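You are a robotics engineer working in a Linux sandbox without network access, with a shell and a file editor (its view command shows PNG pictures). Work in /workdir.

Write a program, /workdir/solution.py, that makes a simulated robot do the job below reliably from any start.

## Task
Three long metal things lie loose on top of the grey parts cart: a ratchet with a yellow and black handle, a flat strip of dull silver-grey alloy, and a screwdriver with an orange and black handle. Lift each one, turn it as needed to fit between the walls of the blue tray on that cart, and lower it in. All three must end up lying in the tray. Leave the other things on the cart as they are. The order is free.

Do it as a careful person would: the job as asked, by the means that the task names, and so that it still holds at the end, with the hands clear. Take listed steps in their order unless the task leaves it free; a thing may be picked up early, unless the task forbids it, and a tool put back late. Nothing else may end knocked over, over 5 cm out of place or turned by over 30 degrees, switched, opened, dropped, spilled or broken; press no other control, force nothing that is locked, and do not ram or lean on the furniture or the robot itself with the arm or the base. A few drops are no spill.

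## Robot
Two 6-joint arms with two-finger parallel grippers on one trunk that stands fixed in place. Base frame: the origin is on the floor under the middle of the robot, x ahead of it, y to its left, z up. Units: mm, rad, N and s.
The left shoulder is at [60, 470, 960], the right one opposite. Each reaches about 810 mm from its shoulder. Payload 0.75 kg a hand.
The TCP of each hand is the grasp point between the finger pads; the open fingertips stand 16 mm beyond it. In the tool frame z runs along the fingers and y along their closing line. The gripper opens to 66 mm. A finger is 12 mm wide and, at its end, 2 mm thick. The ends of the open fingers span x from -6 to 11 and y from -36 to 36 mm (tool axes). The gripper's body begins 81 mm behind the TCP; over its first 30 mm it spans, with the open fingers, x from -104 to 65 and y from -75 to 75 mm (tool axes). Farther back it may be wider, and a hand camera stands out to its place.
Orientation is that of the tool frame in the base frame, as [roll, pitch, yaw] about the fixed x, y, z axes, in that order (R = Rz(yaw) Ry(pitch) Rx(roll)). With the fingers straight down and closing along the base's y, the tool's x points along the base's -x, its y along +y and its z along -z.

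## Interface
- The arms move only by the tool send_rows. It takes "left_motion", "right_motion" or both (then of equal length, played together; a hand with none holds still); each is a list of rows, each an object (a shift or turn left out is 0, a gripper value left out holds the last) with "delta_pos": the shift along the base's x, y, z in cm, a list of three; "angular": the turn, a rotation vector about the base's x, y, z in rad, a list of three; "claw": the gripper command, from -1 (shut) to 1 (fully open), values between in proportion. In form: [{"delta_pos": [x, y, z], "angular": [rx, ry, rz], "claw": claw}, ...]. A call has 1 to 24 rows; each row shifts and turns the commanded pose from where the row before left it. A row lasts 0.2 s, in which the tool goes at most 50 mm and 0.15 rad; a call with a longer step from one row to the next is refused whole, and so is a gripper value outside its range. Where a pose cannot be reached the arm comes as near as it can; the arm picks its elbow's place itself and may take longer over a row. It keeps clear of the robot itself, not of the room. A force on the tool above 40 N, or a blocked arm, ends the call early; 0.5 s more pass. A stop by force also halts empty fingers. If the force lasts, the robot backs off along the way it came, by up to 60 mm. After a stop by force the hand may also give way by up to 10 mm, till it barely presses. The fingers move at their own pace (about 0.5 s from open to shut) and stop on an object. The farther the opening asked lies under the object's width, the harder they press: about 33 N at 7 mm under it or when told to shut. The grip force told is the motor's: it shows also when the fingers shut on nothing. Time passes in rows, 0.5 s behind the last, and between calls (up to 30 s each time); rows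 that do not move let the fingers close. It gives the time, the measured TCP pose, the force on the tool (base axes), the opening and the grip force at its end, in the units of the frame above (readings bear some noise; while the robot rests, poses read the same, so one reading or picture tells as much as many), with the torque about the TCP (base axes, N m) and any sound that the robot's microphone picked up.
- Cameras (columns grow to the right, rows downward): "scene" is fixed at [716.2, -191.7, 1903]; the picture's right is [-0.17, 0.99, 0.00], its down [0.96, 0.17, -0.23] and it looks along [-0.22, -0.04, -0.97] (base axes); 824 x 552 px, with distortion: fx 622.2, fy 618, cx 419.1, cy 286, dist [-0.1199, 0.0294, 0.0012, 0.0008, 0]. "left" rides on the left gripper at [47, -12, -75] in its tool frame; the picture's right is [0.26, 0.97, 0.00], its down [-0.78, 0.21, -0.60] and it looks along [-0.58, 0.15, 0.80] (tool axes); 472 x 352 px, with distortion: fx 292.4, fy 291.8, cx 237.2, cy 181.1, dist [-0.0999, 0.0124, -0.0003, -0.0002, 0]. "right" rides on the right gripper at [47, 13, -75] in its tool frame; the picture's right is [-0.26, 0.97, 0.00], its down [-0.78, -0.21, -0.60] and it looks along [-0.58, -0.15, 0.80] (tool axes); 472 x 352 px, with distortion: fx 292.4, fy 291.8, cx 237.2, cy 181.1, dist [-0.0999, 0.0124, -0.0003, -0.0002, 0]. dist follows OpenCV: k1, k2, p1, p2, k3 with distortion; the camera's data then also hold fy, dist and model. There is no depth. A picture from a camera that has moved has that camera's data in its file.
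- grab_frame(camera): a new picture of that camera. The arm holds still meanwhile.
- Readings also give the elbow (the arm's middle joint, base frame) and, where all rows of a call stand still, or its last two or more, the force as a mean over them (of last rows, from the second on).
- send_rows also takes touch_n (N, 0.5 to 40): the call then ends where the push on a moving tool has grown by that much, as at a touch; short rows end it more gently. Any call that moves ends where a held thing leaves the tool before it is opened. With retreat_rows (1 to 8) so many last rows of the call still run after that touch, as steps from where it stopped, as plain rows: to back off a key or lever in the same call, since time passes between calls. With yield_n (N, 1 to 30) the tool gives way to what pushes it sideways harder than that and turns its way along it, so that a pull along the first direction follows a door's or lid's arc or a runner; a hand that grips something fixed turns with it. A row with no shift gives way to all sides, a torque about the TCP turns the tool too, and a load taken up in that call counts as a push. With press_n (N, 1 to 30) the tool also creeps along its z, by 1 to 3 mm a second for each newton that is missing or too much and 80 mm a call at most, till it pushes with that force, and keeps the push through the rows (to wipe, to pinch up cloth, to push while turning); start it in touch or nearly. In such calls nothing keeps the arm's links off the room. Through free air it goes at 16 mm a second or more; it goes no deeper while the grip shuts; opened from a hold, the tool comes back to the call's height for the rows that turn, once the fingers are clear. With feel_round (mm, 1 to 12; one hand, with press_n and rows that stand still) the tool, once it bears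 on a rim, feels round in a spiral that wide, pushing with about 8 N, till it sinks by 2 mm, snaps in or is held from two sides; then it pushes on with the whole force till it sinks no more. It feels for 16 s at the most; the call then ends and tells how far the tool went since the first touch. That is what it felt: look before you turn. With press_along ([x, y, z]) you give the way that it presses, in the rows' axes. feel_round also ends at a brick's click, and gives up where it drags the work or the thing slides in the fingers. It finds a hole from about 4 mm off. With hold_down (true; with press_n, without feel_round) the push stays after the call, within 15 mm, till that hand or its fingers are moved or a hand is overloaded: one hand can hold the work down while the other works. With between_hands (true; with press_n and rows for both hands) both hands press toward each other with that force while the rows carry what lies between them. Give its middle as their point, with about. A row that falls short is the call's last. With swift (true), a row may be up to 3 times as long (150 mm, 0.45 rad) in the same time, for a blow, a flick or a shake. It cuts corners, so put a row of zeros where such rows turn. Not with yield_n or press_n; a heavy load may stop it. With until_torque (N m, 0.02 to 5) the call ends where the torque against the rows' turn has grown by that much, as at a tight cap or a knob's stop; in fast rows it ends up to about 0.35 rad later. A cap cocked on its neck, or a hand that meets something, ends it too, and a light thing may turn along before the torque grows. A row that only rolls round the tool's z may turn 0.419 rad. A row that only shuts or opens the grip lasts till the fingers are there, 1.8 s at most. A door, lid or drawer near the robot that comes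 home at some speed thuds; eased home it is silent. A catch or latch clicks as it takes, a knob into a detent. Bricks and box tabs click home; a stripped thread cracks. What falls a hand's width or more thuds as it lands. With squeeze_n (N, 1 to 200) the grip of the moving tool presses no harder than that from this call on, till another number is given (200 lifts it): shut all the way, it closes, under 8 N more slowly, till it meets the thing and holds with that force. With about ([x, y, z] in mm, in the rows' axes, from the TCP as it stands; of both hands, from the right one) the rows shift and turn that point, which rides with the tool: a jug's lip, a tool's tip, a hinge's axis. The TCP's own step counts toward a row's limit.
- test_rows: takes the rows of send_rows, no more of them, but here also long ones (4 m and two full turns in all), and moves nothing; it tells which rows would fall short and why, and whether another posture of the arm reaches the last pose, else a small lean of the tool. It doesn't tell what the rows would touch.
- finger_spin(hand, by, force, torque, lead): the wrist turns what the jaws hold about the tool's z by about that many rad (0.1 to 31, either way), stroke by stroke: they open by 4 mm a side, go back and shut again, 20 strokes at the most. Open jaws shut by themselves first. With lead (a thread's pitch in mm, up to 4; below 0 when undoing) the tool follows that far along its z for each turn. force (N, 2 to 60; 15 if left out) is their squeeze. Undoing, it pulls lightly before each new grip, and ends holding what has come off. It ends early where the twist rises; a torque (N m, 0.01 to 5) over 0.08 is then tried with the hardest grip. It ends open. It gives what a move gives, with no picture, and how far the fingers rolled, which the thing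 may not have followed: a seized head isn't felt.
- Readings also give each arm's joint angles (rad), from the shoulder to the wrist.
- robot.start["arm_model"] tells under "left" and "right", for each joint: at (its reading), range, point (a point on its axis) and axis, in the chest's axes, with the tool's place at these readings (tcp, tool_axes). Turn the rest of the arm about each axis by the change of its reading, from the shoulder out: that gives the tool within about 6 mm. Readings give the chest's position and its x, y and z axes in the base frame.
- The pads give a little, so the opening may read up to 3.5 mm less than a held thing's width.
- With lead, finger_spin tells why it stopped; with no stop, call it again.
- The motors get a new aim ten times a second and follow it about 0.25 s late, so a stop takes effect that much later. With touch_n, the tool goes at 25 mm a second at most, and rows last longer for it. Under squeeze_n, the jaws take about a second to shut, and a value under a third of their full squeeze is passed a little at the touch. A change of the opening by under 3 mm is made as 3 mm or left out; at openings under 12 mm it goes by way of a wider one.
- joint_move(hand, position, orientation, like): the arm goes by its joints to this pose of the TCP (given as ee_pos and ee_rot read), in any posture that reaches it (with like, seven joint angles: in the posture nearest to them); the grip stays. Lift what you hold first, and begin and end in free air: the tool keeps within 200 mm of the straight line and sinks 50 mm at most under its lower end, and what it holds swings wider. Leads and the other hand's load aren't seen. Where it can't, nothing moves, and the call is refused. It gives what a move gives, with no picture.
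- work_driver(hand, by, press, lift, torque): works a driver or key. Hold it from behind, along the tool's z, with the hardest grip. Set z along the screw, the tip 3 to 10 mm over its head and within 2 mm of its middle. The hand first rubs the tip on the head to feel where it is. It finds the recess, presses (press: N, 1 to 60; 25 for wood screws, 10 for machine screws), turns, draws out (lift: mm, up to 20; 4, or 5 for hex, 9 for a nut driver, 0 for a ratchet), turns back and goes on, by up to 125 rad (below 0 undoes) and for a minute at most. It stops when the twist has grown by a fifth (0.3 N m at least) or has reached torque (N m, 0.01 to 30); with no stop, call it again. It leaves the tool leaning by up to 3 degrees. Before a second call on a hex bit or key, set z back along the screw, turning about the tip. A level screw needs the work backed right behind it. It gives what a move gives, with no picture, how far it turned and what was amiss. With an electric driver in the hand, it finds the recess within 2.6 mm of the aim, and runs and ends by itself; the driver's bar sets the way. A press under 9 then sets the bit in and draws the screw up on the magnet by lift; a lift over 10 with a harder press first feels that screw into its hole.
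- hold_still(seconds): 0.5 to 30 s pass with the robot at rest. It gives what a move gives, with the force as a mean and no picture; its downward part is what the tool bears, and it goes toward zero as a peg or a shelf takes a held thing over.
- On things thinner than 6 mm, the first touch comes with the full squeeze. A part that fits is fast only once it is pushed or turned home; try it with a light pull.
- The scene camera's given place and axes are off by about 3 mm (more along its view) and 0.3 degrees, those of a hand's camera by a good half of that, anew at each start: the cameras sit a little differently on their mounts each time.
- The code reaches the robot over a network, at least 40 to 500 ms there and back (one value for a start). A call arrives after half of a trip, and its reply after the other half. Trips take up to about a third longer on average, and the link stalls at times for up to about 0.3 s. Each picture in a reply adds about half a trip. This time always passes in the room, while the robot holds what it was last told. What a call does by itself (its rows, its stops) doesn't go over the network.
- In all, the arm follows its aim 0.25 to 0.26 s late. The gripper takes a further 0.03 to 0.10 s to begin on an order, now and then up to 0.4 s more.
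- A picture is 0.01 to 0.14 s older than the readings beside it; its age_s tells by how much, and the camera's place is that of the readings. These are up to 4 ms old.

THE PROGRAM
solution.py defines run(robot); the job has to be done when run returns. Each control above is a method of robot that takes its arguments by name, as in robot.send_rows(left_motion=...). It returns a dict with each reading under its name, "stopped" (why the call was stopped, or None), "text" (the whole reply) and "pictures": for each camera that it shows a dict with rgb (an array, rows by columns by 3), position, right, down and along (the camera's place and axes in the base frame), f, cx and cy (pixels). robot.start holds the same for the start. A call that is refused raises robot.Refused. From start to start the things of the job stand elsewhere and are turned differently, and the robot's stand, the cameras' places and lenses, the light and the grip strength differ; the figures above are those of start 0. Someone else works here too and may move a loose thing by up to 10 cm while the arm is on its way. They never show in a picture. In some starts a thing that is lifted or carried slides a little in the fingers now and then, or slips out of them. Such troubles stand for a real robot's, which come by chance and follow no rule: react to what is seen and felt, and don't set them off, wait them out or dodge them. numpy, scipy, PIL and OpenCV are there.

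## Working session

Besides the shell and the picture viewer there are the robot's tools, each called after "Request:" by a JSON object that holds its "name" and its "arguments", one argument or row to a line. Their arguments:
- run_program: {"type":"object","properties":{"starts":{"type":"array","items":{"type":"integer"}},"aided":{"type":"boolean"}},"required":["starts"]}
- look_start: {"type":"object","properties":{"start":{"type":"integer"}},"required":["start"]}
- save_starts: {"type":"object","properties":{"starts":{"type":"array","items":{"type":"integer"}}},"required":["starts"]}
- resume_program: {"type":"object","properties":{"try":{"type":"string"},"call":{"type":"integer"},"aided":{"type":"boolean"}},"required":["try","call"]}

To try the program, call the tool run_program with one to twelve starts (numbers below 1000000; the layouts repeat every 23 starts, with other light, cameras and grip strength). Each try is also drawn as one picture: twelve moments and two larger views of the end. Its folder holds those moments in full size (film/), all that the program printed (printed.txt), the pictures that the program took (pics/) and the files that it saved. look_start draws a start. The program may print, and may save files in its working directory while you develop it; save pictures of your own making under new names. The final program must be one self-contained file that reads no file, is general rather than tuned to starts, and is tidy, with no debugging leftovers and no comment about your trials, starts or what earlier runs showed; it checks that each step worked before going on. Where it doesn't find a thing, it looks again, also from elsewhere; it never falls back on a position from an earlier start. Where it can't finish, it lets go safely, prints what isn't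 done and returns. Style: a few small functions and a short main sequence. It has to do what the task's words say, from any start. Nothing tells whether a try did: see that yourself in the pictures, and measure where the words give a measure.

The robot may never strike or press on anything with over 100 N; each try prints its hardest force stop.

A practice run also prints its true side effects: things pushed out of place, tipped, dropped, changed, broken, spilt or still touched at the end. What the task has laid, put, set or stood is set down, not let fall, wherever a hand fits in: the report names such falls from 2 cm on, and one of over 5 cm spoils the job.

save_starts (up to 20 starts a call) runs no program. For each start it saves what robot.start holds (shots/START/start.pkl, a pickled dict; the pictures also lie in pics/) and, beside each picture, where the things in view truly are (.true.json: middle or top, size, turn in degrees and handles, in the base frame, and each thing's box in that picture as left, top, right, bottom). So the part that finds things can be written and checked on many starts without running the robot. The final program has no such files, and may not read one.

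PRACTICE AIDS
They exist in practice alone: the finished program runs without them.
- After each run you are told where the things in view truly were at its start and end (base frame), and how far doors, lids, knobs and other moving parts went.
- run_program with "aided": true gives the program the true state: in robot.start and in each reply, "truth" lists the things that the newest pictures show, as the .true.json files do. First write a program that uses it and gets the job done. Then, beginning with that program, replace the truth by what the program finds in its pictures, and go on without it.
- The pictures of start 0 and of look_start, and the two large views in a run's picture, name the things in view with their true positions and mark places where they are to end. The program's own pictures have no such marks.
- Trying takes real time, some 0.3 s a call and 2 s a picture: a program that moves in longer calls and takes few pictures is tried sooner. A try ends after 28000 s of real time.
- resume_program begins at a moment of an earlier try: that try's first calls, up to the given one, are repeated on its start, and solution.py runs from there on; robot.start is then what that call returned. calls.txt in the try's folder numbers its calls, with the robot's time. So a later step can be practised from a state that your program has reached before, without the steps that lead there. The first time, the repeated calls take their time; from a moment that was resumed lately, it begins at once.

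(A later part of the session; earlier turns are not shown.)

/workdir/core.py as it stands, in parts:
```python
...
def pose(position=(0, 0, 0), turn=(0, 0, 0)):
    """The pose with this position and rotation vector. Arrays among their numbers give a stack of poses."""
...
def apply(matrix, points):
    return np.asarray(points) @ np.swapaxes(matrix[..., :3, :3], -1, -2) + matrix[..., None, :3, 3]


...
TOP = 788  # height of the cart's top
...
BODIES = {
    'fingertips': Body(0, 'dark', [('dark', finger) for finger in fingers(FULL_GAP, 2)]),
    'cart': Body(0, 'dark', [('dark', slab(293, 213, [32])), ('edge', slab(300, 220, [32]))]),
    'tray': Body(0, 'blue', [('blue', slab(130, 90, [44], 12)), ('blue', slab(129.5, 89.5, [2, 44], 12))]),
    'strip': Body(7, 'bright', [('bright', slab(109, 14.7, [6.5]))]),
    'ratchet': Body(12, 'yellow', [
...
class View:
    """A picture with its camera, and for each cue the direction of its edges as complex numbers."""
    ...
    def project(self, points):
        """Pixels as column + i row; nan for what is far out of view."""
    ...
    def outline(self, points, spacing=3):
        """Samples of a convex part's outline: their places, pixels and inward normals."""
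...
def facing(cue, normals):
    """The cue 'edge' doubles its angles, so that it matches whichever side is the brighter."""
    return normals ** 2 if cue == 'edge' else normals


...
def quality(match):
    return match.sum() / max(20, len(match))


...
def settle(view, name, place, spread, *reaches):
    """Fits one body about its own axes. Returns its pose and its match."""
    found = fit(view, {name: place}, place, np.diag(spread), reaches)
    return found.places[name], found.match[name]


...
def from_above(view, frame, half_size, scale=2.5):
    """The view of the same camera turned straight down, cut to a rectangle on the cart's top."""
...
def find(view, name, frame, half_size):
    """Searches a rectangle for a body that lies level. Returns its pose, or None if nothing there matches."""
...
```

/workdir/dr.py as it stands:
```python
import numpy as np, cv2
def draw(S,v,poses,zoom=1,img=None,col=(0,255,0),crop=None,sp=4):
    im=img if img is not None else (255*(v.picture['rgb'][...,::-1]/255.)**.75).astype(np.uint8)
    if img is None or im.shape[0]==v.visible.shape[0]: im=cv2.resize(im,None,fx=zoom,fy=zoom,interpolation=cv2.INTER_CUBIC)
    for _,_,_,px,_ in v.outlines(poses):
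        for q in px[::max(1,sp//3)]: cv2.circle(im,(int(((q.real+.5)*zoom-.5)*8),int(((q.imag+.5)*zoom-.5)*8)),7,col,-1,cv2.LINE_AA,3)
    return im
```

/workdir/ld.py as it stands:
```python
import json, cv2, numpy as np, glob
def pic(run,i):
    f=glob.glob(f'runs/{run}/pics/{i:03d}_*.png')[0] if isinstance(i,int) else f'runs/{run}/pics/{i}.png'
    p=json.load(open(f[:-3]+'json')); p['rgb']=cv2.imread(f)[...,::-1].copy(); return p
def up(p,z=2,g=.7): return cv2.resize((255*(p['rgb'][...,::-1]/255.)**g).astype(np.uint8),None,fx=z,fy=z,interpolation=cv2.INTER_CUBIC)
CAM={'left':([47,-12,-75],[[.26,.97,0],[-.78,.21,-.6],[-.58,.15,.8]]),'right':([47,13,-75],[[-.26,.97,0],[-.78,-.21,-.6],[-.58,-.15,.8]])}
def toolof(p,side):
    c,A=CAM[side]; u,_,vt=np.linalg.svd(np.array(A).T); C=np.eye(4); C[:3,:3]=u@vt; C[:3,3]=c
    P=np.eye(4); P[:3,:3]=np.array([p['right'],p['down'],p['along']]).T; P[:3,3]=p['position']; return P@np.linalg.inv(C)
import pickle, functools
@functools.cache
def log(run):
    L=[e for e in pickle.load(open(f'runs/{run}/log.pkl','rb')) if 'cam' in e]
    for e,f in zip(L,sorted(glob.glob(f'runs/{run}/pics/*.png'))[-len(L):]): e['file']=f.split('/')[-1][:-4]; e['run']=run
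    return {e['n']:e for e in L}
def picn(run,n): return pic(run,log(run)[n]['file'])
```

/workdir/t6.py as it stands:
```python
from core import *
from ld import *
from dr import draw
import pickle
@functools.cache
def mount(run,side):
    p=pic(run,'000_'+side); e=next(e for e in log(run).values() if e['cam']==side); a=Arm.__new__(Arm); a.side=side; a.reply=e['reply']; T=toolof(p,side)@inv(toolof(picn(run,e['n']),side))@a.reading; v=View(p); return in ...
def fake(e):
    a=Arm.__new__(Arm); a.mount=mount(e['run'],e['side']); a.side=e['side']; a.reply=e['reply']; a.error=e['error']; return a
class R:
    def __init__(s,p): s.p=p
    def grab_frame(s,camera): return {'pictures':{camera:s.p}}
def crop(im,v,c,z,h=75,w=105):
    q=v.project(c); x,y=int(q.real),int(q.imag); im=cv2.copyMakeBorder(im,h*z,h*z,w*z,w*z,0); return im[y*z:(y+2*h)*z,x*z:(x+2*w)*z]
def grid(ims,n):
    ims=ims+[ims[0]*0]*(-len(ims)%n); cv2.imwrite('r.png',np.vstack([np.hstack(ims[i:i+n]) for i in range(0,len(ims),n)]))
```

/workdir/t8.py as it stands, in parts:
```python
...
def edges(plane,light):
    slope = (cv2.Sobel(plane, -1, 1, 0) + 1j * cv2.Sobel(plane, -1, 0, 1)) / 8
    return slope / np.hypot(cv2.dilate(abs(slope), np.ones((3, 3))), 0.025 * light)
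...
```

```bash
cd /workdir && cat main.py debug.py drop.py; cat tr.sh tb.sh; ls runs | tail -20
```

```text
# ---------------------------------------------------------------- the job

CARRY = 84  # how high a thing is carried over the cart's top
MAX_ATTEMPTS = 16


def lookouts(arms):
    """Yields views of the cart: from above, then from each hand at two places, then from above again."""
    yield arms['left'].look_from_above()
    for side, arm in arms.items():
        inward = -np.sign(SHOULDERS[side][1])
        for bearing in (0.35 * inward, 0.8 * inward):
            arm.steer(pose(SHOULDERS[side], (0, 0, bearing)) @ pose((480, 0, 130)) @ DOWNWARD, 35)
            yield arm.look()
        arm.park()
    yield arms['left'].look_from_above()


def survey(arms, order):
    """Maps the cart, the tray and the things. A thing may lie on those that come before it in this order."""
    world = {}
    for view in lookouts(arms):
        for name in [name for name in [*WALLS, *order] if name not in world]:
            area = (world['cart'], (320, 240)) if world else (pose((600, 0, TOP)), (500, 600))
            place = find(view, name, *area)
            if place is None and name in WALLS:
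                break
            if place is not None and name in THINGS:
                place = rested(world, name, slide(view, name, rested(world, name, place), 0)[0])
            if place is not None:
                world[name] = place
        if all(name in world for name in order):
            break
    for arm in arms.values():
        arm.park()
    return world


def follow_tray(view, world):
    """The map after a new look at the cart and the tray. Things go along with what they lie on."""
    motions = {'cart': np.eye(4), 'tray': np.eye(4)}
    for name in motions:
        place = find(view, name, world['cart'], (400, 320))
        if place is not None:
            reversed_ = place[:3, 0] @ world[name][:3, 0] < 0
            motions[name] = place @ pose(turn=(0, 0, np.pi * reversed_)) @ inv(world[name])
    return {name: motions.get(name, motions['tray' if in_tray(world, name) else 'cart']) @ world[name] for name in world}


def disturbed(arm, world, name):
    """Whether the scene camera shows that the tray has been moved, or the thing along its length."""
    view = arm.look_from_above()
    along = (inv(world[name]) @ slide(view, name, world[name], 108)[0])[0, 3]
    return max(abs(along), norm(offset(world['tray'], follow_tray(view, world)['tray']))) > 14


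def pinch(arm, world, plan):
    """Comes down on a thing, looking at each stage, and shuts the fingers. Returns whether they hold it as planned."""
    name, goal = plan.hold.name, world[plan.hold.name] @ plan.grasp
    arm.grip(plan.hold.opening)
    arm.steer(raised(goal @ pose((0, 0, -90)), 20), 35)
    arm.steer(goal @ pose((0, 0, -85)))
    for drift, back in ((1, 55), (0.15, 32), (0.12, 16), (0.1, 12)):
        places, match = arm.locate(arm.look(), world, drift)
        if gone(name, match[name]) or back == 16 and disturbed(arm, world, name):
            return False
        goal = places[name] @ plan.grasp
        if not arm.centre(goal @ pose((0, 0, -back))):
            return False
    # A rolled hand rests on its lower finger and has to follow it down as it shuts.
    for sink, gap in ((0, plan.hold.width + 3), (2 + 8 * abs(goal[2, 1]), 0)):
        if not arm.steer(raised(goal, -sink)) or offset(goal, arm.tool)[2] > 10:
            return False
        arm.grip(gap)
    return arm.gap > 0.4 * plan.hold.width and not disturbed(arm, world, name)


def grasp_seen(view, tool, plan):
    """The grasp as the hand camera shows it. The held thing is then hidden from the view."""
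    name, place = plan.hold.name, tool @ inv(plan.grasp)
    pivot = place @ pose((plan.grasp[0, 3], 0, 0))
    place = fit(view, {name: place}, pivot, np.diag([8, 1, 3, 0, 0.08, 0.04]), (50, 12)).places[name]
    view.hide(place, [part for _, part in BODIES[name].parts], 6)
    return inv(place) @ tool


def aim_at_berth(arm, world, plan, drift):
    """Looks at the tray and the held thing. Returns the map and the tool pose that lays the thing in its berth."""
    view, above = arm.look(), arm.look_from_above()
    world, grasp = follow_tray(above, world), grasp_seen(view, arm.tool, plan)
    arm.locate(view, world, drift)
    place, match = slide(above, plan.hold.name, arm.tool @ inv(grasp), 24)
    if quality(match) > 0.5:
        grasp[:2, 3] = (inv(place) @ arm.tool)[:2, 3]
    return world, world['tray'] @ plan.berth @ displaced(plan.grasp, offset(plan.grasp, grasp) * (1, 1, 0, 0, 0, 1))


def put(arm, world, plan):
    """Lifts the pinched thing and lowers it into its berth, looking at each stage. Returns whether it got there."""
    if not arm.centre(raised(arm.tool, CARRY)):
        return False
    world = follow_tray(arm.look_from_above(), without(world, plan.hold.name))
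    if not arm.steer(raised(world['tray'] @ plan.berth @ plan.grasp, CARRY), 25):
        return False
    for drift, height in ((1, 60), (0.15, 45), (0.12, 12)):
        world, goal = aim_at_berth(arm, world, plan, drift)
        miss = offset(goal, arm.tool)
        if norm(miss[:2]) > 12:
            arm.steer(raised(goal, miss[2]))
        if not arm.centre(raised(goal, height)) or arm.gap < 4:
            return False
    return arm.steer(raised(goal, -3))


def withdraw(arm):
    arm.grip(arm.gap + 8)
    arm.steer(raised(arm.tool @ pose((0, 0, -70)), 40), 12)
    arm.park()


def carry_out(arm, world, plan):
    """Returns whether the plan worked. A thing that does not go into the tray is laid back where it was."""
    if not pinch(arm, world, plan):
        return False
    origin, error = arm.tool, arm.error
    if plan.berth is None:
        goal = plan.place @ inv(world[plan.hold.name]) @ origin
        return all([arm.steer(raised(origin, 12)), arm.steer(raised(goal, 12)), arm.steer(goal)])
    if put(arm, world, plan):
        return True
    if arm.gap > 4:
        arm.steer(raised(arm.tool, origin[2, 3] + CARRY - arm.tool[2, 3]))
        arm.error = error
        arm.steer(raised(origin, CARRY), 25)
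        arm.steer(origin)
    return False


def run(robot):
    arms = {side: Arm(robot, side) for side in SHOULDERS}
    order, done, failed = list(THINGS), set(), []
    for arm in arms.values():
        arm.park()
    world = survey(arms, order)
    for _ in range(MAX_ATTEMPTS):
        plan = plan_next(world, done, failed)
        if plan is None:
            break
        if not carry_out(arms[plan.side], world, plan):
            failed.append(plan)
        elif plan.berth is not None:
            done.add(plan.hold.name)
        withdraw(arms[plan.side])
        order.sort(key=lambda name: name == plan.hold.name)
        world = survey(arms, order)
        done = {name for name in done if in_tray(world, name)}
    for name in THINGS:
        if not in_tray(world, name):
            print(f"Not done: the {name} {'is not in the tray' if name in world else 'was not found'}.")


# ---- lab only
import pickle, time
np.set_printoptions(precision=1,suppress=True,linewidth=200)
N={'ratchet':'ratchet','parts tray':'tray','dull alloy trim strip':'strip','cross screwdriver':'screwdriver'}
G={'truth':{}}; LOG=[]; OUT=open('trace.txt','w')
def say(*a): print(*a,file=OUT,flush=True)
def f6(o): return '['+' '.join(f'{x:.1f}' for x in o[:3])+' | '+' '.join(f'{x:.1f}' for x in np.degrees(o[3:]))+']'
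def wrap(owner,name,after=None,before=None):
    d=globals() if owner is None else None
    f=d[name] if d else getattr(owner,name)
    def g(*a,**k):
        if before: before(*a,**k)
        r=f(*a,**k)
        if after: after(r,*a,**k)
        return r
    if d: d[name]=g
    else: setattr(owner,name,g)
class Spy:
    def __init__(s,r): s.r=r; s.n=0; s.start=r.start; s.Refused=r.Refused; s.see(r.start); s.fill()
    def fill(s):
        if 'left' in s.start.get('pictures',{}): return
        o=[{'claw':1},{'claw':1}]; st=s.r.send_rows(left_motion=o,right_motion=o)
        s.start={'arm_model':MODEL,**st,'pictures':{c:s.r.grab_frame(camera=c)['pictures'][c] for c in ('left','right')}}
    def see(s,r):
        for x in r.get('truth') or []:
            n=N.get(x['name'])
            if n:
                v=(*x['centre'],x['yaw'],x['tilt'],*x['foot_top_z']); o=G['truth'].get(n); G['truth'][n]=v
                if o is None or abs(np.subtract(v,o)).max()>1:
                    t=G['truth'].get('tray',v); d=apply(inv(pose((*t[:2],TOP),(0,0,np.radians(t[3])))),[v[:3]])[0]
                    say(f'      TRUE {n} {v[:3]} uvz {d} yaw {v[3]-t[3] if n!="tray" else v[3]} tilt {v[4]} z {v[5]-TOP}..{v[6]-TOP}')
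    def grab_frame(s,**k):
        r=s.r.grab_frame(**k); s.n+=1; G['n']=G['frame']=s.n; s.see(r); a=G.get('arm')
        LOG.append(dict(n=s.n,cam=k['camera'],truth=dict(G['truth']),world=dict(G.get('world') or {}),plan=G.get('plan'),stage=G.get('stage'),reply=a and {k:v for k,v in a.reply.items() if k not in('pictures','arm_model')},error=a and a.error.copy(),side=a and a.side))
        return r
    def send_rows(s,**k):
        r=s.r.send_rows(**k); s.n+=1; G['n']=s.n; return r
def a_send(r,a,rows,**k):
    LOG.append(dict(n=G['n'],side=a.side,slack=a.slack,reading=a.reading,q=a.reply[a.side+'_joint angles'],rows=rows,F=a.reply[a.side+'_force'],M=a.reply[a.side+'_moment'],stage=G.get('stage'))); G['arm']=a; t=a.reply['text']; extra=[l for l in t.split('\n') if not l.startswith(('time','left_','right_','chest','stops so far')) and 'joints allow' not in l and l.strip()]
    say(f'    #{G["n"]} {a.side[0]} rows {len(rows)} z {a.tool[2,3]-TOP:.1f} slack {np.rint(a.slack[[0,1,3,5]]*1000)} F {np.array(a.reply[a.side+"_force"])} gap {a.gap} st {posture(a.side,a.reading)[0]:.0f}',k or '',' '.join(extra)[:300])
wrap(Arm,'send',a_send)
wrap(Arm,'steer',lambda r,a,t,*k:say('        want',f6(G['want']),'miss',f6(offset(t,a.tool))),lambda a,t,*k:G.update(want=offset(a.tool,t)))
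def a_loc(r,a,v,w,d):
    next(e for e in LOG[::-1] if e.get('cam')==a.side).update(after=a.error.copy(),places=r[0])
    say(f'   locate #{G["n"]} err',f6(a.error),' '.join(f'{k[:3]} {quality(m):.2f}/{len(m)}' for k,m in r[1].items() if len(m)))
wrap(Arm,'locate',a_loc)
wrap(None,'slide',lambda r,v,n,p,sp:G['stage']=='pinch' and sp and say(f'   slide #{G["n"]} {n} {(inv(p)@r[0])[0,3]:.1f}'))
wrap(None,'grasp_seen',lambda r,v,t,p:(next(e for e in LOG[::-1] if e.get('cam')==p.side).update(held=inv(r)),say(f'   inhand #{G["n"]}',f6(offset(p.grasp,r)))))
wrap(None,'slide',lambda r,v,n,p,sp:sp==24 and say('   scene fit',f6(offset(np.eye(4),inv(p)@r[0])),f'{quality(r[1]):.2f}/{len(r[1])}','at',(inv(G["world"]["tray"])@r[0])[:3,3]))
wrap(None,'follow_tray',lambda r,*a:G.update(world=r))
wrap(None,'find',lambda r,v,n,*a:r is None and both(f'  NOT FOUND #{G["n"]} {n}'))
def a_survey(r,*a):
    G.update(world=r)
    for n,p in r.items():
        if n in THINGS and 'tray' in r: p=inv(r['tray'])@p
        say(f'  find #{G["frame"]} {n} {p[:3,3]} {np.degrees(np.arctan2(p[1,0],p[0,0])):.1f} pitch {np.degrees(np.arcsin(p[2,0])):.0f}')
wrap(None,'survey',a_survey,lambda *a:G.update(stage='survey'))
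def desc(W,p):
    n=p.hold.name; pull=p.berth is None; e=(inv(W[n])@p.place) if pull else p.berth
    o=f'{n[:5]} {p.cost:5.1f} {p.side[0]}{int(p.flip>0)} s{p.grasp[0,3]:4.0f} p{np.degrees(np.arcsin(p.grasp[0,2])):4.0f} {"PULL" if pull else "at"} {e[0,3]:3.0f} {e[1,3]:3.0f}'
    for P in (W[n],p.place if pull else W['tray']@p.berth):
        T=P@p.grasp; st,_,tw=posture(p.side,T); y=np.cross([0,0,1],P[:3,0])
        o+=f' | st {st:3.0f} tw {np.degrees(tw):4.0f} r {np.degrees(np.arctan2(T[:3,2]@y,-T[2,2])):3.0f} c {clearance(apply(T,hand_edges(p.hold.opening)),without(W,n)).min():2.0f}'
    return o
def both(*a): say(*a); print(*a)
wrap(None,'plan_next',lambda r,w,*n:r and (G.update(plan=(tuple(r.hold),)+r[1:]),both(f'PLAN #{G["n"]}',desc(w,r))))
for n_ in ('pinch','put'): wrap(None,n_,lambda r,*a,n_=n_:(say if r else both)(' ',n_,r,G['n']),lambda *a,n_=n_:G.update(stage=n_))
run_=run
def run(robot):
    try: run_(Spy(robot))
    finally:
        pickle.dump(LOG,open('log.pkl','wb'))

# ---- lab only: practise recovery by opening the fingers on the way
follow_=Arm.follow; RNG=np.random.default_rng(); TODROP=set(RNG.permutation(THINGS)[:2])
def follow(a,poses):
    n=G.get('plan') and G['plan'][0][0]
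    if G.get('stage')=='put' and n in TODROP and a.gap>4 and norm((poses[-1]-poses[0])[:2,3])>60:
        TODROP.discard(n); t=RNG.uniform(.25,.85); P=path(a.side,poses[0],poses[-1],4); P=P[:int(t*len(P))]; follow_(a,np.concatenate([P[:-1:6],P[-1:]])); a.grip(a.gap+20); a.grip(0); both('  DROP',n,round(t,2))
        a.reply={**a.reply,'stopped':'dropped'}; return False
    return follow_(a,poses)
Arm.follow=follow
# tr.sh RUN [from to]: compact trace
grep -v "^    #[0-9]* . rows.*st [0-9]* *$" runs/$1/trace.txt | sed 's/want.*miss/miss/; s/^ *//; s/TRUE \([a-z]*\) ([^)]*)/T \1/' | cut -c1-170 | sed -n "${2:-1},${3:-1000}p"
# tb.sh RUN planA planB : full trace between two plans
awk "/PLAN #$2 /{p=1} /PLAN #$3 /{p=0} p" runs/$1/trace.txt | sed 's/want.*miss/miss/; s/^ *//; s/TRUE \([a-z]*\) ([^)]*)/T \1/; s/slack \[[^]]*\]//; s/rows //' | grep -v "^find" | awk '/^miss/{sub(/ \|.*/,"]");printf " %s",$0;next}{printf "\n%s",$0}' | tr -s ' ' | cut -c1-130
017_start33
018_start32
018_start34
018_start35
018_start36
018_start38
018_start39
018_start40
018_start41
018_start42
018_start44
018_start45
018_start46
019_start32
019_start36
019_start59
020_start47
020_start48
020_start49
020_start50
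```

```bash
cd /workdir && cat runs/020_start47/printed.txt; grep -E "TRUE|find|PLAN|NOT|DROP|put |pinch " runs/020_start47/trace.txt | sed 's/TRUE \([a-z]*\) ([^)]*)/T \1/' | cut -c1-150 | tail -75
```

```text
PLAN #3 strip  36.0 l1 s  54 p -23 at   6   4 | st 570 tw  -20 r   2 c  2 | st 568 tw  125 r  26 c  8
  NOT FOUND #25 cart
  DROP strip 0.43
  put False 28
PLAN #32 strip  10.3 l0 s  29 p -23 at  -1   0 | st 549 tw -125 r   0 c 21 | st 559 tw   61 r -25 c  8
  NOT FOUND #59 tray
PLAN #74 screw  12.0 r0 s -42 p  12 at   3  45 | st 467 tw -106 r   2 c  2 | st 560 tw   -2 r   8 c  6
  DROP screwdriver 0.27
  put False 99
PLAN #103 screw   8.4 r0 s -40 p  17 at   0  46 | st 512 tw  -80 r  -4 c  7 | st 545 tw    1 r   9 c  6
  NOT FOUND #126 tray
PLAN #140 ratch   2.5 r1 s  33 p -22 at   2 -46 | st 547 tw   11 r   8 c 19 | st 536 tw   -7 r  10 c 10
  put False 161
PLAN #165 ratch  17.6 r1 s  32 p -24 at   0 -46 | st 547 tw   12 r   6 c 30 | st 530 tw   -7 r  10 c  9
  put False 28
      T strip uvz [29.8 87.2 39. ] yaw 34.0 tilt 15 z 4.0..75.0
  find #32 cart [ 390.4 -161.9  788. ] 89.8 pitch 0
  find #32 tray [495.3  -0.1 788. ] 45.4 pitch 0
  find #32 ratchet [  16.9 -155.6   42. ] -0.7 pitch 0
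  find #32 screwdriver [-173.8  -38.9   15. ] -89.6 pitch 0
  find #32 strip [ 86.4 -29.1  35. ] 124.1 pitch -13
PLAN #32 strip  10.3 l0 s  29 p -23 at  -1   0 | st 549 tw -125 r   0 c 21 | st 559 tw   61 r -25 c  8
  pinch True 51
      T strip uvz [ 31.2  87.1 117. ] yaw 33.0 tilt 7 z 97.0..136.0
      T strip uvz [ -4.4  -9.8 123. ] yaw -89.0 tilt 29 z 99.0..148.0
  NOT FOUND #59 tray
      T strip uvz [ 0. -0. 78.] yaw -88.0 tilt 21 z 52.0..104.0
      T strip uvz [-1.4  0.  66. ] yaw -88.0 tilt 22 z 39.0..93.0
  put True 70
      T strip uvz [ 6.4  0.6 11. ] yaw -88.0 tilt 0 z 4.0..18.0
  find #74 cart [ 631.3 -134.8  788. ] 135.5 pitch 0
  find #74 tray [494.    0.5 788. ] 45.4 pitch 0
  find #74 ratchet [   2.  -160.6   12. ] 179.8 pitch 0
  find #74 screwdriver [-173.1  -40.3   15. ] -89.5 pitch 0
  find #74 strip [ 1.4 -5.9 11. ] 2.2 pitch 0
PLAN #74 screw  12.0 r0 s -42 p  12 at   3  45 | st 467 tw -106 r   2 c  2 | st 560 tw   -2 r   8 c  6
      T screwdriver uvz [  39.4 -176.1   15. ] yaw -2.0 tilt 0 z 0.0..31.0
  pinch True 93
      T screwdriver uvz [  40.1 -176.8  100. ] yaw -2.0 tilt 0 z 84.0..116.0
  DROP screwdriver 0.27
  put False 99
      T screwdriver uvz [  41.9 -112.5   58. ] yaw 21.0 tilt 3 z 37.0..79.0
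  find #103 cart [ 631.9 -134.2  788. ] 135.4 pitch 0
  find #103 tray [493.8   0.3 788. ] 45.4 pitch 0
  find #103 ratchet [   2.5 -160.6   12. ] 179.8 pitch 0
  find #103 strip [ 1.7 -6.  11. ] 2.3 pitch 0
  find #103 screwdriver [-110.6  -39.6   61. ] -64.7 pitch 0
PLAN #103 screw   8.4 r0 s -40 p  17 at   0  46 | st 512 tw  -80 r  -4 c  7 | st 545 tw    1 r   9 c  6
      T strip uvz [-45.8  11.4  11. ] yaw -89.0 tilt 0 z 4.0..18.0
  pinch True 120
      T screwdriver uvz [  41.9 -113.9  142. ] yaw 20.0 tilt 3 z 121.0..164.0
      T screwdriver uvz [-42.4   0.7  99. ] yaw 86.0 tilt 12 z 79.0..120.0
  NOT FOUND #126 tray
      T screwdriver uvz [-45.8   7.2  79. ] yaw 91.0 tilt 13 z 56.0..101.0
      T screwdriver uvz [-48.1   0.8  65. ] yaw 89.0 tilt 13 z 42.0..89.0
  put True 136
      T tray uvz [ 0.  0. 23.] yaw -44.0 tilt 0 z 0.0..45.0
      T strip uvz [-43.    7.1  11. ] yaw -89.0 tilt 0 z 4.0..18.0
      T screwdriver uvz [-47.3   2.9  33. ] yaw 91.0 tilt 0 z 18.0..49.0
  find #140 cart [ 667.3 -169.5  788. ] 135.2 pitch 0
  find #140 tray [496.8   1.1 788. ] 45.7 pitch 0
  find #140 ratchet [  -1.2 -159.1   12. ] 179.6 pitch 0
  find #140 strip [ 5.3 46.7 11. ] -2.7 pitch 0
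  find #140 screwdriver [ 2.4 48.7 35. ] 3.2 pitch 0
PLAN #140 ratch   2.5 r1 s  33 p -22 at   2 -46 | st 547 tw   11 r   8 c 19 | st 536 tw   -7 r  10 c 10
  pinch True 157
      T ratchet uvz [169.7  -0.1  16. ] yaw -92.0 tilt 1 z 0.0..33.0
  put False 161
  find #165 cart [ 667.3 -169.4  788. ] 135.2 pitch 0
  find #165 tray [496.8   1.1 788. ] 45.7 pitch 0
  find #165 strip [ 5.3 46.  11. ] -2.5 pitch 0
  find #165 screwdriver [ 2.4 49.1 35. ] 3.3 pitch 0
  find #165 ratchet [   1.8 -168.9   12. ] 177.3 pitch 0
PLAN #165 ratch  17.6 r1 s  32 p -24 at   0 -46 | st 547 tw   12 r   6 c 30 | st 530 tw   -7 r  10 c  9
  pinch True 182
      T ratchet uvz [171.9   0.5 104. ] yaw -93.0 tilt 3 z 83.0..124.0
      T ratchet uvz [ 45.2  -0.8 106. ] yaw -89.0 tilt 10 z 80.0..131.0
      T ratchet uvz [45.3  2.  74. ] yaw -88.0 tilt 10 z 49.0..100.0
      T ratchet uvz [47.4  1.3 61. ] yaw -89.0 tilt 10 z 35.0..88.0
  put True 200
      T ratchet uvz [49.6  3.4 20. ] yaw -90.0 tilt 0 z 4.0..37.0
      T tray uvz [-0.  0. 23.] yaw -44.0 tilt 0 z 0.0..45.0
      T strip uvz [-43.    7.1  11. ] yaw -89.0 tilt 0 z 4.0..18.0
      T screwdriver uvz [-47.3   2.9  33. ] yaw 91.0 tilt 0 z 18.0..49.0
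  find #204 cart [ 667.2 -169.3  788. ] 135.2 pitch 0
  find #204 tray [498.8   4.  788. ] 45.9 pitch 0
  find #204 strip [ 5.3 46.6 11. ] -2.7 pitch 0
  find #204 screwdriver [ 2.3 48.6 35. ] 3.2 pitch 0
  find #204 ratchet [  0.4 -51.   16. ] 179.9 pitch 0
```

```bash
cd /workdir && grep -E "find #" runs/020_start47/trace.txt | grep cart; ls runs/020_start47/pics | head -20; cat vw.py; cat fv.py; cat tt.py
```

```text
  find #3 cart [ 631.8 -134.3  788. ] 135.5 pitch 0
  find #32 cart [ 390.4 -161.9  788. ] 89.8 pitch 0
  find #74 cart [ 631.3 -134.8  788. ] 135.5 pitch 0
  find #103 cart [ 631.9 -134.2  788. ] 135.4 pitch 0
  find #140 cart [ 667.3 -169.5  788. ] 135.2 pitch 0
  find #165 cart [ 667.3 -169.4  788. ] 135.2 pitch 0
  find #204 cart [ 667.2 -169.3  788. ] 135.2 pitch 0
000_left.json
000_left.png
000_right.json
000_right.png
000_scene.json
000_scene.png
003_scene.json
003_scene.png
009_left.json
009_left.png
011_left.json
011_left.png
013_left.json
013_left.png
014_scene.json
014_scene.png
016_left.json
016_left.png
025_scene.json
025_scene.png
"""vw.py RUN n n n: overlays of logged frames"""
import sys
from t6 import *
run=sys.argv[1]; L=log(run); ims=[]
A=[e for e in pickle.load(open(f'runs/{run}/log.pkl','rb')) if 'cam' in e]
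for n in map(int,sys.argv[2:]):
    e=L[n]; a=fake(e); a.robot=R(picn(run,n)); p=Plan(Hold(*e['plan'][0]),*e['plan'][1:]) if e['plan'] else None
    nxt=[x for x in A if x['n']>n]
    W=dict(e['world'])
    if e['cam']!='scene':
        a.error=e.get('after',e['error']); v=a.look(); W=dict(e.get('places',W))
        if 'held' in e: W[p.hold.name]=a.tool@e['held']
        im=draw(None,v,W,2); im=cv2.resize(im,(708,528),interpolation=cv2.INTER_AREA)
    else:
        v=View(picn(run,n)) if e['stage']=='survey' else a.look_from_above()
        if e['stage']=='survey' and nxt: W=nxt[0]['world']
        if e['stage']=='put': W[p.hold.name]=a.tool@inv(p.grasp)
        im=draw(None,v,W,3,sp=6); c,_=cv2.findContours(cv2.resize(1-v.visible,None,fx=3,fy=3),0,1); cv2.drawContours(im,c,-1,(0,0,255))
        im=crop(im,v,W['tray'][:3,3] if e['stage']!='pinch' else a.tool[:3,3],3,88,118)
    cv2.putText(im,str(n),(5,25),0,.8,(0,255,255),2); ims.append(im)
grid([cv2.resize(i,None,fx=.7,fy=.7,interpolation=cv2.INTER_AREA) for i in ims],2 if len(ims)<5 else 3)
"""fv.py RUN:n ... : current find overlays"""
import sys
from t6 import *
ims=[]
for a in sys.argv[1:]:
    run,n=a.split(':'); v=View(picn(run,int(n))); F={'cart':find(v,'cart',pose((600,0,TOP)),(500,600))}
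    for k in ('tray',)+THINGS: F[k]=find(v,k,F['cart'],(320,240))
    F={k:p for k,p in F.items() if p is not None}
    ims.append(crop(draw(None,v,F,2,sp=6),v,F['tray'][:3,3],2,170,200))
grid(ims,min(2,len(ims)))
"""tray find on all logged scene frames, relative to the run's median offset"""
import sys,warnings; warnings.simplefilter('ignore')
from t6 import *
from multiprocessing import Pool
def job(r):
    out=[]
    for n,e in log(r).items():
        if e['cam']!='scene' or 'tray' not in e['truth'] or 'cart' not in e['world'] or not e['side']: continue
        if len(sys.argv)>2 and sys.argv[2]=='few' and n%3: continue
        a=Arm.__new__(Arm); a.side=e['side']; a.reply=e['reply']; a.error=e['error']; a.robot=R(picn(r,n)); v=a.look_from_above()
        t=e['truth']['tray']; T=pose([*t[:2],TOP],(0,0,np.radians(t[3]+90)))
        p=find(v,'tray',e['world']['cart'],(400,320))
        if p is None: out.append((n,np.nan,np.nan,np.nan,0)); continue
        d=inv(T)@p; q=quality(settle(v,'tray',p,(1,1,0,0,0,.005),4)[1])
        out.append((n,d[0,3],d[1,3],(np.degrees(np.arctan2(d[1,0],d[0,0]))+90)%180-90,q))
    o=np.array(out); m=np.nanmedian(o,0); dev=o-m
    print(r,len(o),'med',m[1:].round(2),'sd',np.nanstd(dev[:,1:4],0).round(2),'minq %.2f'%o[:,4].min(),[(int(a[0]),*b[1:4].round(0)) for a,b in zip(o,dev) if not abs(b[1:3]).max()<2.5][:4],flush=True)
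if __name__=='__main__': Pool(2).map(job,[d[5:] for d in sorted(glob.glob(f'runs/{sys.argv[1]}*'))],1)
```

```bash
cd /workdir && export OMP_NUM_THREADS=1; cat t6.py; python fv.py 020_start47:32 020_start47:140
```

```text
from core import *
from ld import *
from dr import draw
import pickle
@functools.cache
def mount(run,side):
    p=pic(run,'000_'+side); e=next(e for e in log(run).values() if e['cam']==side); a=Arm.__new__(Arm); a.side=side; a.reply=e['reply']; T=toolof(p,side)@inv(toolof(picn(run,e['n']),side))@a.reading; v=View(p); return inv(settle(v,'fingertips',T,(2,2,2,0,0,0),25)[0])@T
def fake(e):
    a=Arm.__new__(Arm); a.mount=mount(e['run'],e['side']); a.side=e['side']; a.reply=e['reply']; a.error=e['error']; return a
class R:
    def __init__(s,p): s.p=p
    def grab_frame(s,camera): return {'pictures':{camera:s.p}}
def crop(im,v,c,z,h=75,w=105):
    q=v.project(c); x,y=int(q.real),int(q.imag); im=cv2.copyMakeBorder(im,h*z,h*z,w*z,w*z,0); return im[y*z:(y+2*h)*z,x*z:(x+2*w)*z]
def grid(ims,n):
    ims=ims+[ims[0]*0]*(-len(ims)%n); cv2.imwrite('r.png',np.vstack([np.hstack(ims[i:i+n]) for i in range(0,len(ims),n)]))
```

View /workdir/r.png

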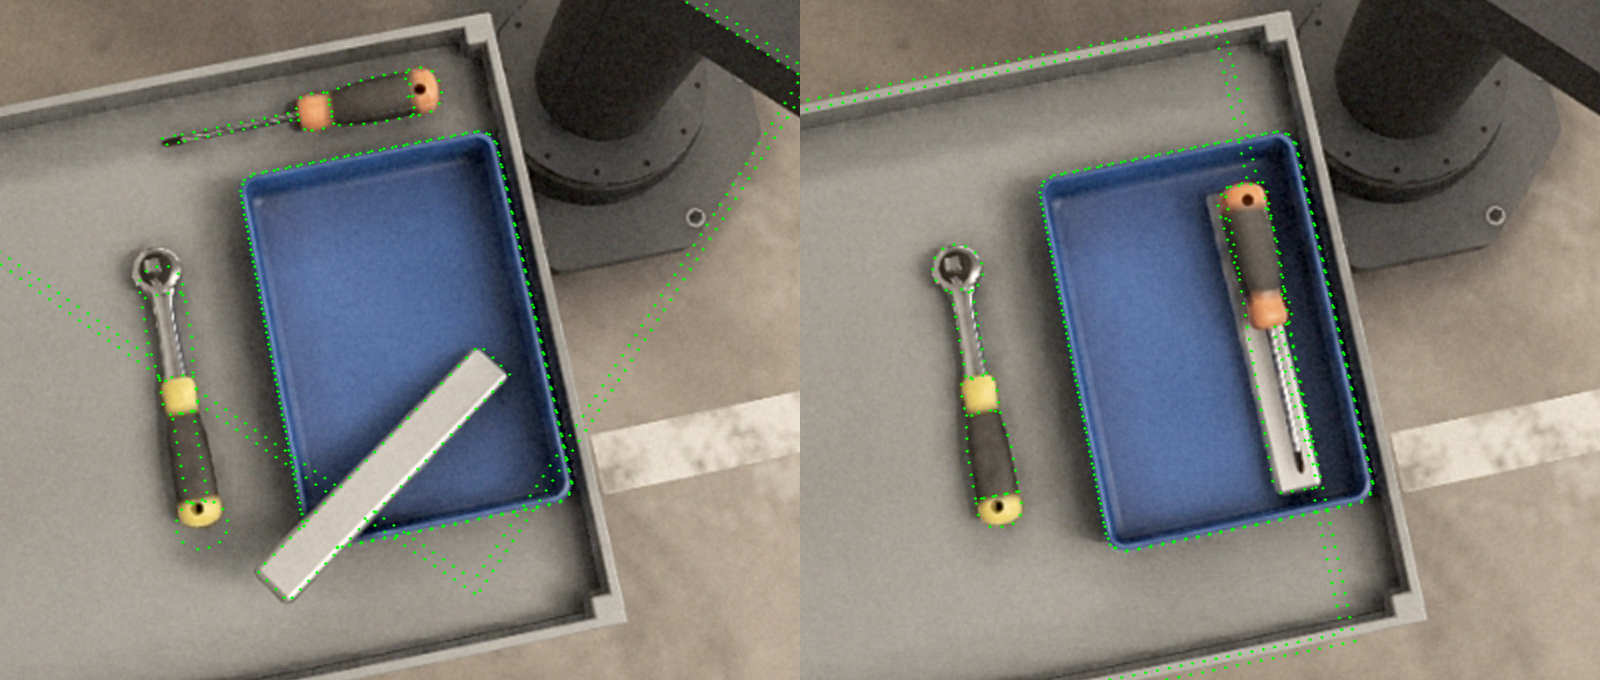

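View /workdir/runs/020_start47/pics/140_scene.png

```text
The path /workdir/runs/020_start47/pics/140_scene.png does not exist. Please provide a valid path.
```

```bash
cd /workdir && ls runs/020_start47/pics | grep scene.png | tr '\n' ' '; cat ld.py
```

```text
000_scene.png 003_scene.png 014_scene.png 025_scene.png 029_scene.png 038_scene.png 053_scene.png 062_scene.png 066_scene.png 073_scene.png 079_scene.png 082_scene.png 091_scene.png 104_scene.png 113_scene.png 116_scene.png 124_scene.png 134_scene.png 142_scene.png 145_scene.png 148_scene.png 152_scene.png 156_scene.png 163_scene.png 173_scene.png 181_scene.png 184_scene.png 189_scene.png 199_scene.png 207_scene.png 211_scene.png 214_scene.png 219_scene.png 223_scene.png 229_scene.png import json, cv2, numpy as np, glob
def pic(run,i):
    f=glob.glob(f'runs/{run}/pics/{i:03d}_*.png')[0] if isinstance(i,int) else f'runs/{run}/pics/{i}.png'
    p=json.load(open(f[:-3]+'json')); p['rgb']=cv2.imread(f)[...,::-1].copy(); return p
def up(p,z=2,g=.7): return cv2.resize((255*(p['rgb'][...,::-1]/255.)**g).astype(np.uint8),None,fx=z,fy=z,interpolation=cv2.INTER_CUBIC)
CAM={'left':([47,-12,-75],[[.26,.97,0],[-.78,.21,-.6],[-.58,.15,.8]]),'right':([47,13,-75],[[-.26,.97,0],[-.78,-.21,-.6],[-.58,-.15,.8]])}
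def toolof(p,side):
    c,A=CAM[side]; u,_,vt=np.linalg.svd(np.array(A).T); C=np.eye(4); C[:3,:3]=u@vt; C[:3,3]=c
    P=np.eye(4); P[:3,:3]=np.array([p['right'],p['down'],p['along']]).T; P[:3,3]=p['position']; return P@np.linalg.inv(C)
import pickle, functools
@functools.cache
def log(run):
    L=[e for e in pickle.load(open(f'runs/{run}/log.pkl','rb')) if 'cam' in e]
    for e,f in zip(L,sorted(glob.glob(f'runs/{run}/pics/*.png'))[-len(L):]): e['file']=f.split('/')[-1][:-4]; e['run']=run
    return {e['n']:e for e in L}
def picn(run,n): return pic(run,log(run)[n]['file'])
```

View /workdir/runs/020_start47/pics/003_scene.png

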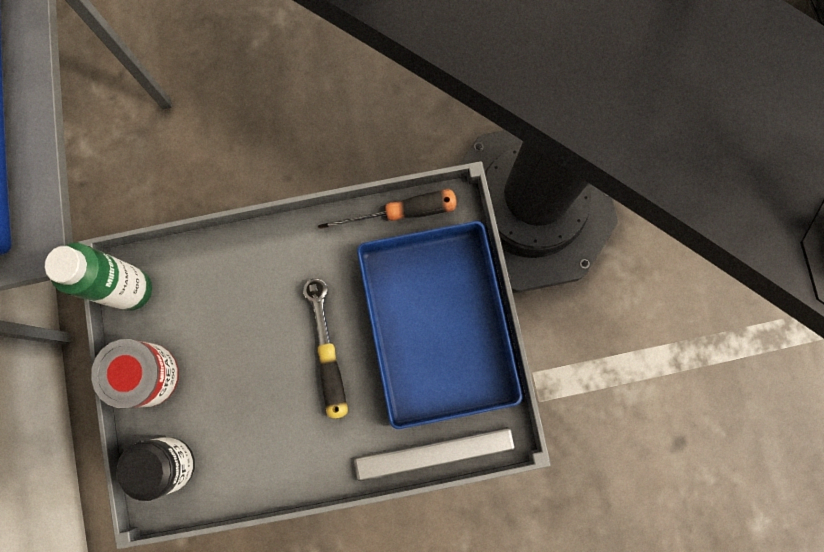

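```bash
cd /workdir && export OMP_NUM_THREADS=1; cat tf2.py; ls shots | tr '\n' ' '; cat > tc.py <<'E'
import sys,warnings; warnings.simplefilter('ignore')
from t6 import *
def scores(view,name,frame,half,parts=None,n=128,blur=.7):
    body=BODIES[name]; above,points=from_above(view,frame,half); parts=parts or body.parts
    out=[]
    for yaw in np.linspace(0,np.pi,n,endpoint=False):
        T=[]
        for cue,part in parts:
            _,pixels,normals=above.outline(apply(pose(frame[:3,3],(0,0,yaw)),part),1)
            pixels=np.rint(pixels-above.project(frame[:3,3])); st=np.zeros(above.visible.shape,np.complex64)
            np.add.at(st,(pixels.imag.astype(int),pixels.real.astype(int)),facing(cue,normals))
            T.append(cv2.GaussianBlur(ifft2(fft2(above.edges[cue]*above.visible)*fft2(st).conj()).real,(0,0),blur)*(2 if cue==body.key else 1))
        t=sum(T); i=t.argmax(); out.append((t.max(),*points.reshape(-1,3)[i][:2],np.degrees(yaw),*[x.ravel()[i] for x in T]))
    return np.array(sorted(out,reverse=True))
if __name__=='__main__':
    np.set_printoptions(precision=1,suppress=True)
    for n in (3,32,140):
        v=View(picn('020_start47',n)); print(scores(v,'cart',pose((600,0,TOP)),(500,600))[:5])
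        p,m=settle(v,'cart',pose((631.5,-134.5,TOP),(0,0,np.radians(135.5))),(3,3,0,0,0,.01),6,4); print(quality(m),len(m))
        p,m=settle(v,'cart',pose((631.5,-134.5,TOP),(0,0,np.radians(135.5))),(3,3,10,0,0,.01),6,4); print(quality(m),len(m),p[:3,3])
    cv2.imwrite('r.png',crop(draw(None,v,{'cart':p},3,sp=9),v,p[:3,3],3,200,240))
E
python tc.py
```

```text
from tf import *
import core,warnings; warnings.simplefilter('ignore')
from multiprocessing import Pool
def job(c):
    tag,p,T0=c; T=TW(T0); v=View(p); F={'cart':find(v,'cart',pose((600,0,TOP)),(500,600))}
    for n in ('tray',)+THINGS: F[n]=find(v,n,F['cart'],(320,240))
    C=T['tray']@inv(F['tray'] if F['tray'][:3,0]@T['tray'][:3,0]>0 else F['tray']@pose(turn=(0,0,np.pi))); out=[]
    for n,q in F.items():
        if q is None or n not in T: out.append([np.nan]*4); print(tag,n,'none'); continue
        d=inv(T[n])@C@q; a=np.degrees(np.arctan2(d[1,0],d[0,0])); a=(a+90)%180-90 if n in('cart','tray','strip') else a
        out.append([d[0,3],d[1,3],a,quality(settle(v,n,q,(1,1,0,0,0,.005),4)[1])])
        if n!='cart' and (abs(np.array(out[-1][:3]))>(4,3.5,2)).any(): print(tag,n,np.round(out[-1],1),T0[n][4:])
    return out
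if __name__=='__main__':
    o=np.array(Pool(2).map(job,list(cases(sys.argv[1:])))); np.set_printoptions(precision=2,suppress=True,linewidth=200)
    print(len(o)); print(np.c_[np.nanmedian(o,0),np.nanstd(o,0)[:,:3],np.nanmin(o,0)[:,3]])
0 1 10 11 12 13 14 15 16 17 18 19 2 20 21 22 3 4 5 6 7 8 9 [[ 553.5  632.5 -137.5  135.   467.6   85.9]
 [ 549.2  635.   -20.    45.   482.1   67.1]
 [ 527.1  382.5 -165.    90.   547.8  -20.7]
 [ 494.2  632.5  -17.5   46.4  428.2   66. ]
 [ 452.4  632.5 -137.5  136.4  393.7   58.7]]
0.39291654928315295 483
0.8396772408990321 479 [ 630.2 -134.2  778.6]
[[ 566.8  382.5 -167.5   90.   596.1  -29.3]
 [ 552.2  632.5 -137.5  135.   464.6   87.6]
 [ 543.6  635.   -20.    45.   476.6   67. ]
 [ 486.   632.5  -17.5   46.4  419.5   66.5]
 [ 471.4 1005.    95.   136.4  461.2   10.2]]
0.39397975294548526 483
0.8401421902486511 479 [ 630.1 -134.1  778.7]
[[ 637.3  672.5 -177.5  135.   571.8   65.6]
 [ 569.6  747.5 -132.5   45.   487.    82.6]
 [ 546.5  382.5 -167.5   90.   576.3  -29.8]
 [ 490.2  747.5 -130.    46.4  432.7   57.4]
 [ 484.3  675.  -177.5  136.4  467.5   16.8]]
0.386707623548366 483
0.8373587115673878 479 [ 630.2 -134.2  778.6]
```

```bash
cd /workdir && export OMP_NUM_THREADS=1; cat > tc2.py <<'E'
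import sys,warnings,time; warnings.simplefilter('ignore')
from t6 import *
from multiprocessing import Pool
def job(r):
    v=View(pic(r,'000_scene')); o=[]; t=time.time()
    for h in (-14,-7,0,7,14):
        p=find(v,'cart',pose((600,0,TOP+h)),(500,600))
        if p is None: o.append('    --    '); continue
        p,m=settle(v,'cart',p,(3,3,8,0,0,.01),6,4); o.append(f'{p[2,3]-TOP:5.1f} {quality(m):.2f}')
    print(r.ljust(12),' | '.join(o),f'{time.time()-t:.0f}s',flush=True)
if __name__=='__main__':
    R_={d.split('start')[1]:d[5:] for d in sorted(glob.glob('runs/*')) if glob.glob(d+'/pics/000_scene.png')}
    Pool(2).map(job,list(R_.values()),1)
E
python tc2.py
```

```text
006_start3    -0.9 0.82 |  -0.8 0.82 |  -0.7 0.82 |  -0.7 0.82 |  16.2 0.61 3s
006_start14   -5.3 0.84 |  -5.0 0.83 |  -4.9 0.84 |  -4.6 0.83 |  -3.2 0.73 3s
010_start11   -1.0 0.81 |  -0.7 0.81 |   0.3 0.81 |   0.9 0.80 |  13.3 0.41 3s
007_start2    -1.4 0.84 |  -1.3 0.84 |  -1.0 0.83 |  -1.0 0.83 |  13.1 0.45 3s
009_start5    -3.9 0.82 |  -3.7 0.82 |  -3.5 0.82 |   8.2 0.54 |  16.7 0.60 3s
008_start0    -1.2 0.88 |  -1.0 0.88 |  -0.8 0.88 |  -0.5 0.88 |  12.5 0.47 3s
008_start1    -0.9 0.83 |  -0.8 0.83 |  -0.5 0.83 |  -0.4 0.83 |  24.6 0.46 3s
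010_start6    -0.3 0.76 |  -0.1 0.76 |  -0.1 0.76 |   0.1 0.75 |  13.5 0.49 3s
008_start7    -5.6 0.88 |  -5.5 0.88 |  -5.3 0.88 |  -5.0 0.87 |   5.1 0.45 4s
009_start8    -4.7 0.82 |  -4.7 0.82 |  -4.5 0.82 |   8.4 0.52 |  14.8 0.63 4s
010_start12   -0.6 0.89 |  -0.1 0.90 |  -0.1 0.90 |   0.9 0.90 |   1.5 0.90 4s
013_start13   -1.8 0.89 |  -0.5 0.90 |   0.3 0.90 |   1.1 0.90 |   1.9 0.90 4s
010_start15   -6.2 0.91 |  -5.8 0.91 |  -5.2 0.91 |  -4.7 0.91 |  14.8 0.42 4s
010_start16    1.5 0.80 |   1.6 0.80 |   1.6 0.80 |   1.7 0.80 |  14.1 0.47 4s
010_start17   -8.9 0.82 |   4.1 0.90 |   4.3 0.90 |   4.5 0.90 |   4.8 0.90 4s
010_start18   -4.0 0.82 |  -4.3 0.82 |  -3.5 0.82 |  -3.3 0.82 |  14.3 0.47 4s
013_start19   -1.4 0.78 |  -1.3 0.78 |  -1.3 0.78 |  -1.2 0.77 |  13.5 0.71 4s
010_start21   -4.5 0.83 |  -4.4 0.83 |  -4.3 0.83 |   7.2 0.55 |  13.9 0.55 4s
010_start22   -2.6 0.75 |  -2.5 0.75 |  -2.5 0.75 |  -2.9 0.63 |  12.8 0.42 4s
010_start9    -8.4 0.87 |  -7.9 0.87 |  -7.6 0.87 |   6.7 0.43 |  13.3 0.43 4s
014_start23   -4.6 0.90 |  -4.3 0.90 |  -4.1 0.90 |   9.4 0.61 |  10.1 0.61 4s
014_start24    1.0 0.81 |   1.0 0.82 |   1.1 0.82 |   1.2 0.82 |   1.2 0.81 4s
014_start25  -16.6 0.53 |   6.2 0.84 |   6.5 0.84 |   6.9 0.84 |   7.1 0.85 4s
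014_start26   -2.2 0.82 |  -2.1 0.82 |  -2.0 0.82 |  -1.9 0.82 |  14.0 0.57 4s
014_start27   -0.3 0.83 |  -0.1 0.84 |   0.1 0.84 |   0.2 0.84 |  14.2 0.57 4s
014_start28    1.8 0.73 |   1.9 0.73 |   2.0 0.73 |   2.1 0.73 |  14.0 0.43 4s
014_start29   -7.8 0.78 |  -7.7 0.78 |  -7.5 0.77 |   2.6 0.46 |  12.1 0.48 4s
014_start30   -7.7 0.84 |  -7.3 0.84 |  -7.1 0.84 |   7.3 0.48 |  13.1 0.49 4s
014_start31   -1.5 0.82 |  -1.8 0.82 |  -1.3 0.82 |  -1.1 0.82 |     --     3s
014_start33   -2.3 0.88 |  -2.5 0.88 |  -2.0 0.88 |  -1.7 0.88 |  14.2 0.44 3s
014_start37   -4.6 0.91 |  -4.5 0.92 |  -4.4 0.92 |   6.9 0.58 |   7.7 0.58 3s
014_start43   -1.4 0.88 |  -1.1 0.88 |  -0.8 0.88 |  -0.6 0.89 |  -0.6 0.88 4s
019_start32   -9.1 0.84 |  -8.9 0.84 |  -8.6 0.84 |   5.9 0.52 |  12.4 0.64 4s
018_start34   -3.9 0.85 |  -3.4 0.85 |  -3.2 0.85 |  -2.9 0.84 |  15.4 0.45 4s
018_start35   -4.7 0.90 |  -4.2 0.90 |  -4.0 0.90 |   9.4 0.62 |  19.0 0.63 4s
019_start36   -2.5 0.78 |  -2.6 0.78 |  -2.5 0.78 |  -3.3 0.41 |  15.7 0.50 4s
018_start38   -2.7 0.91 |  -2.6 0.91 |  -2.3 0.91 |  -2.1 0.91 |  16.4 0.62 4s
018_start39   -1.3 0.89 |  -1.0 0.89 |  -0.6 0.90 |  -0.3 0.90 |  14.1 0.57 4s
018_start40   -0.9 0.87 |  -0.7 0.87 |  -0.4 0.87 |  -0.3 0.87 |  14.1 0.55 4s
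018_start41   -3.2 0.62 |  -3.1 0.62 |  -2.8 0.61 |   7.6 0.41 |   9.4 0.41 4s
018_start42   -4.7 0.79 |  -4.7 0.79 |  -4.6 0.79 |  -3.2 0.64 |  15.1 0.46 4s
018_start44   -1.4 0.91 |  -0.9 0.91 |  -0.7 0.91 |  -0.6 0.91 |  20.9 0.43 4s
018_start45   -4.2 0.84 |  -4.2 0.84 |  -4.2 0.84 |   7.0 0.56 |  13.9 0.56 4s
018_start46   -0.2 0.88 |  -0.5 0.87 |   0.2 0.88 |   0.6 0.88 |   3.4 0.68 3s
019_start59   -1.1 0.87 |  -0.9 0.87 |  -0.7 0.88 |  -0.6 0.88 |  -0.4 0.87 4s
020_start47   -9.7 0.84 |  -9.4 0.84 |  -9.3 0.84 |   7.9 0.56 |  21.2 0.68 4s
020_start48   -2.8 0.81 |  -2.4 0.81 |  -1.7 0.80 |  -0.3 0.81 |  15.4 0.35 4s
020_start49   -3.2 0.83 |  -3.2 0.83 |  -2.8 0.83 |  -2.5 0.82 |  12.3 0.43 4s
020_start50   -4.5 0.84 |  -4.1 0.84 |  -4.0 0.84 |   2.3 0.65 |   2.2 0.65 4s
```

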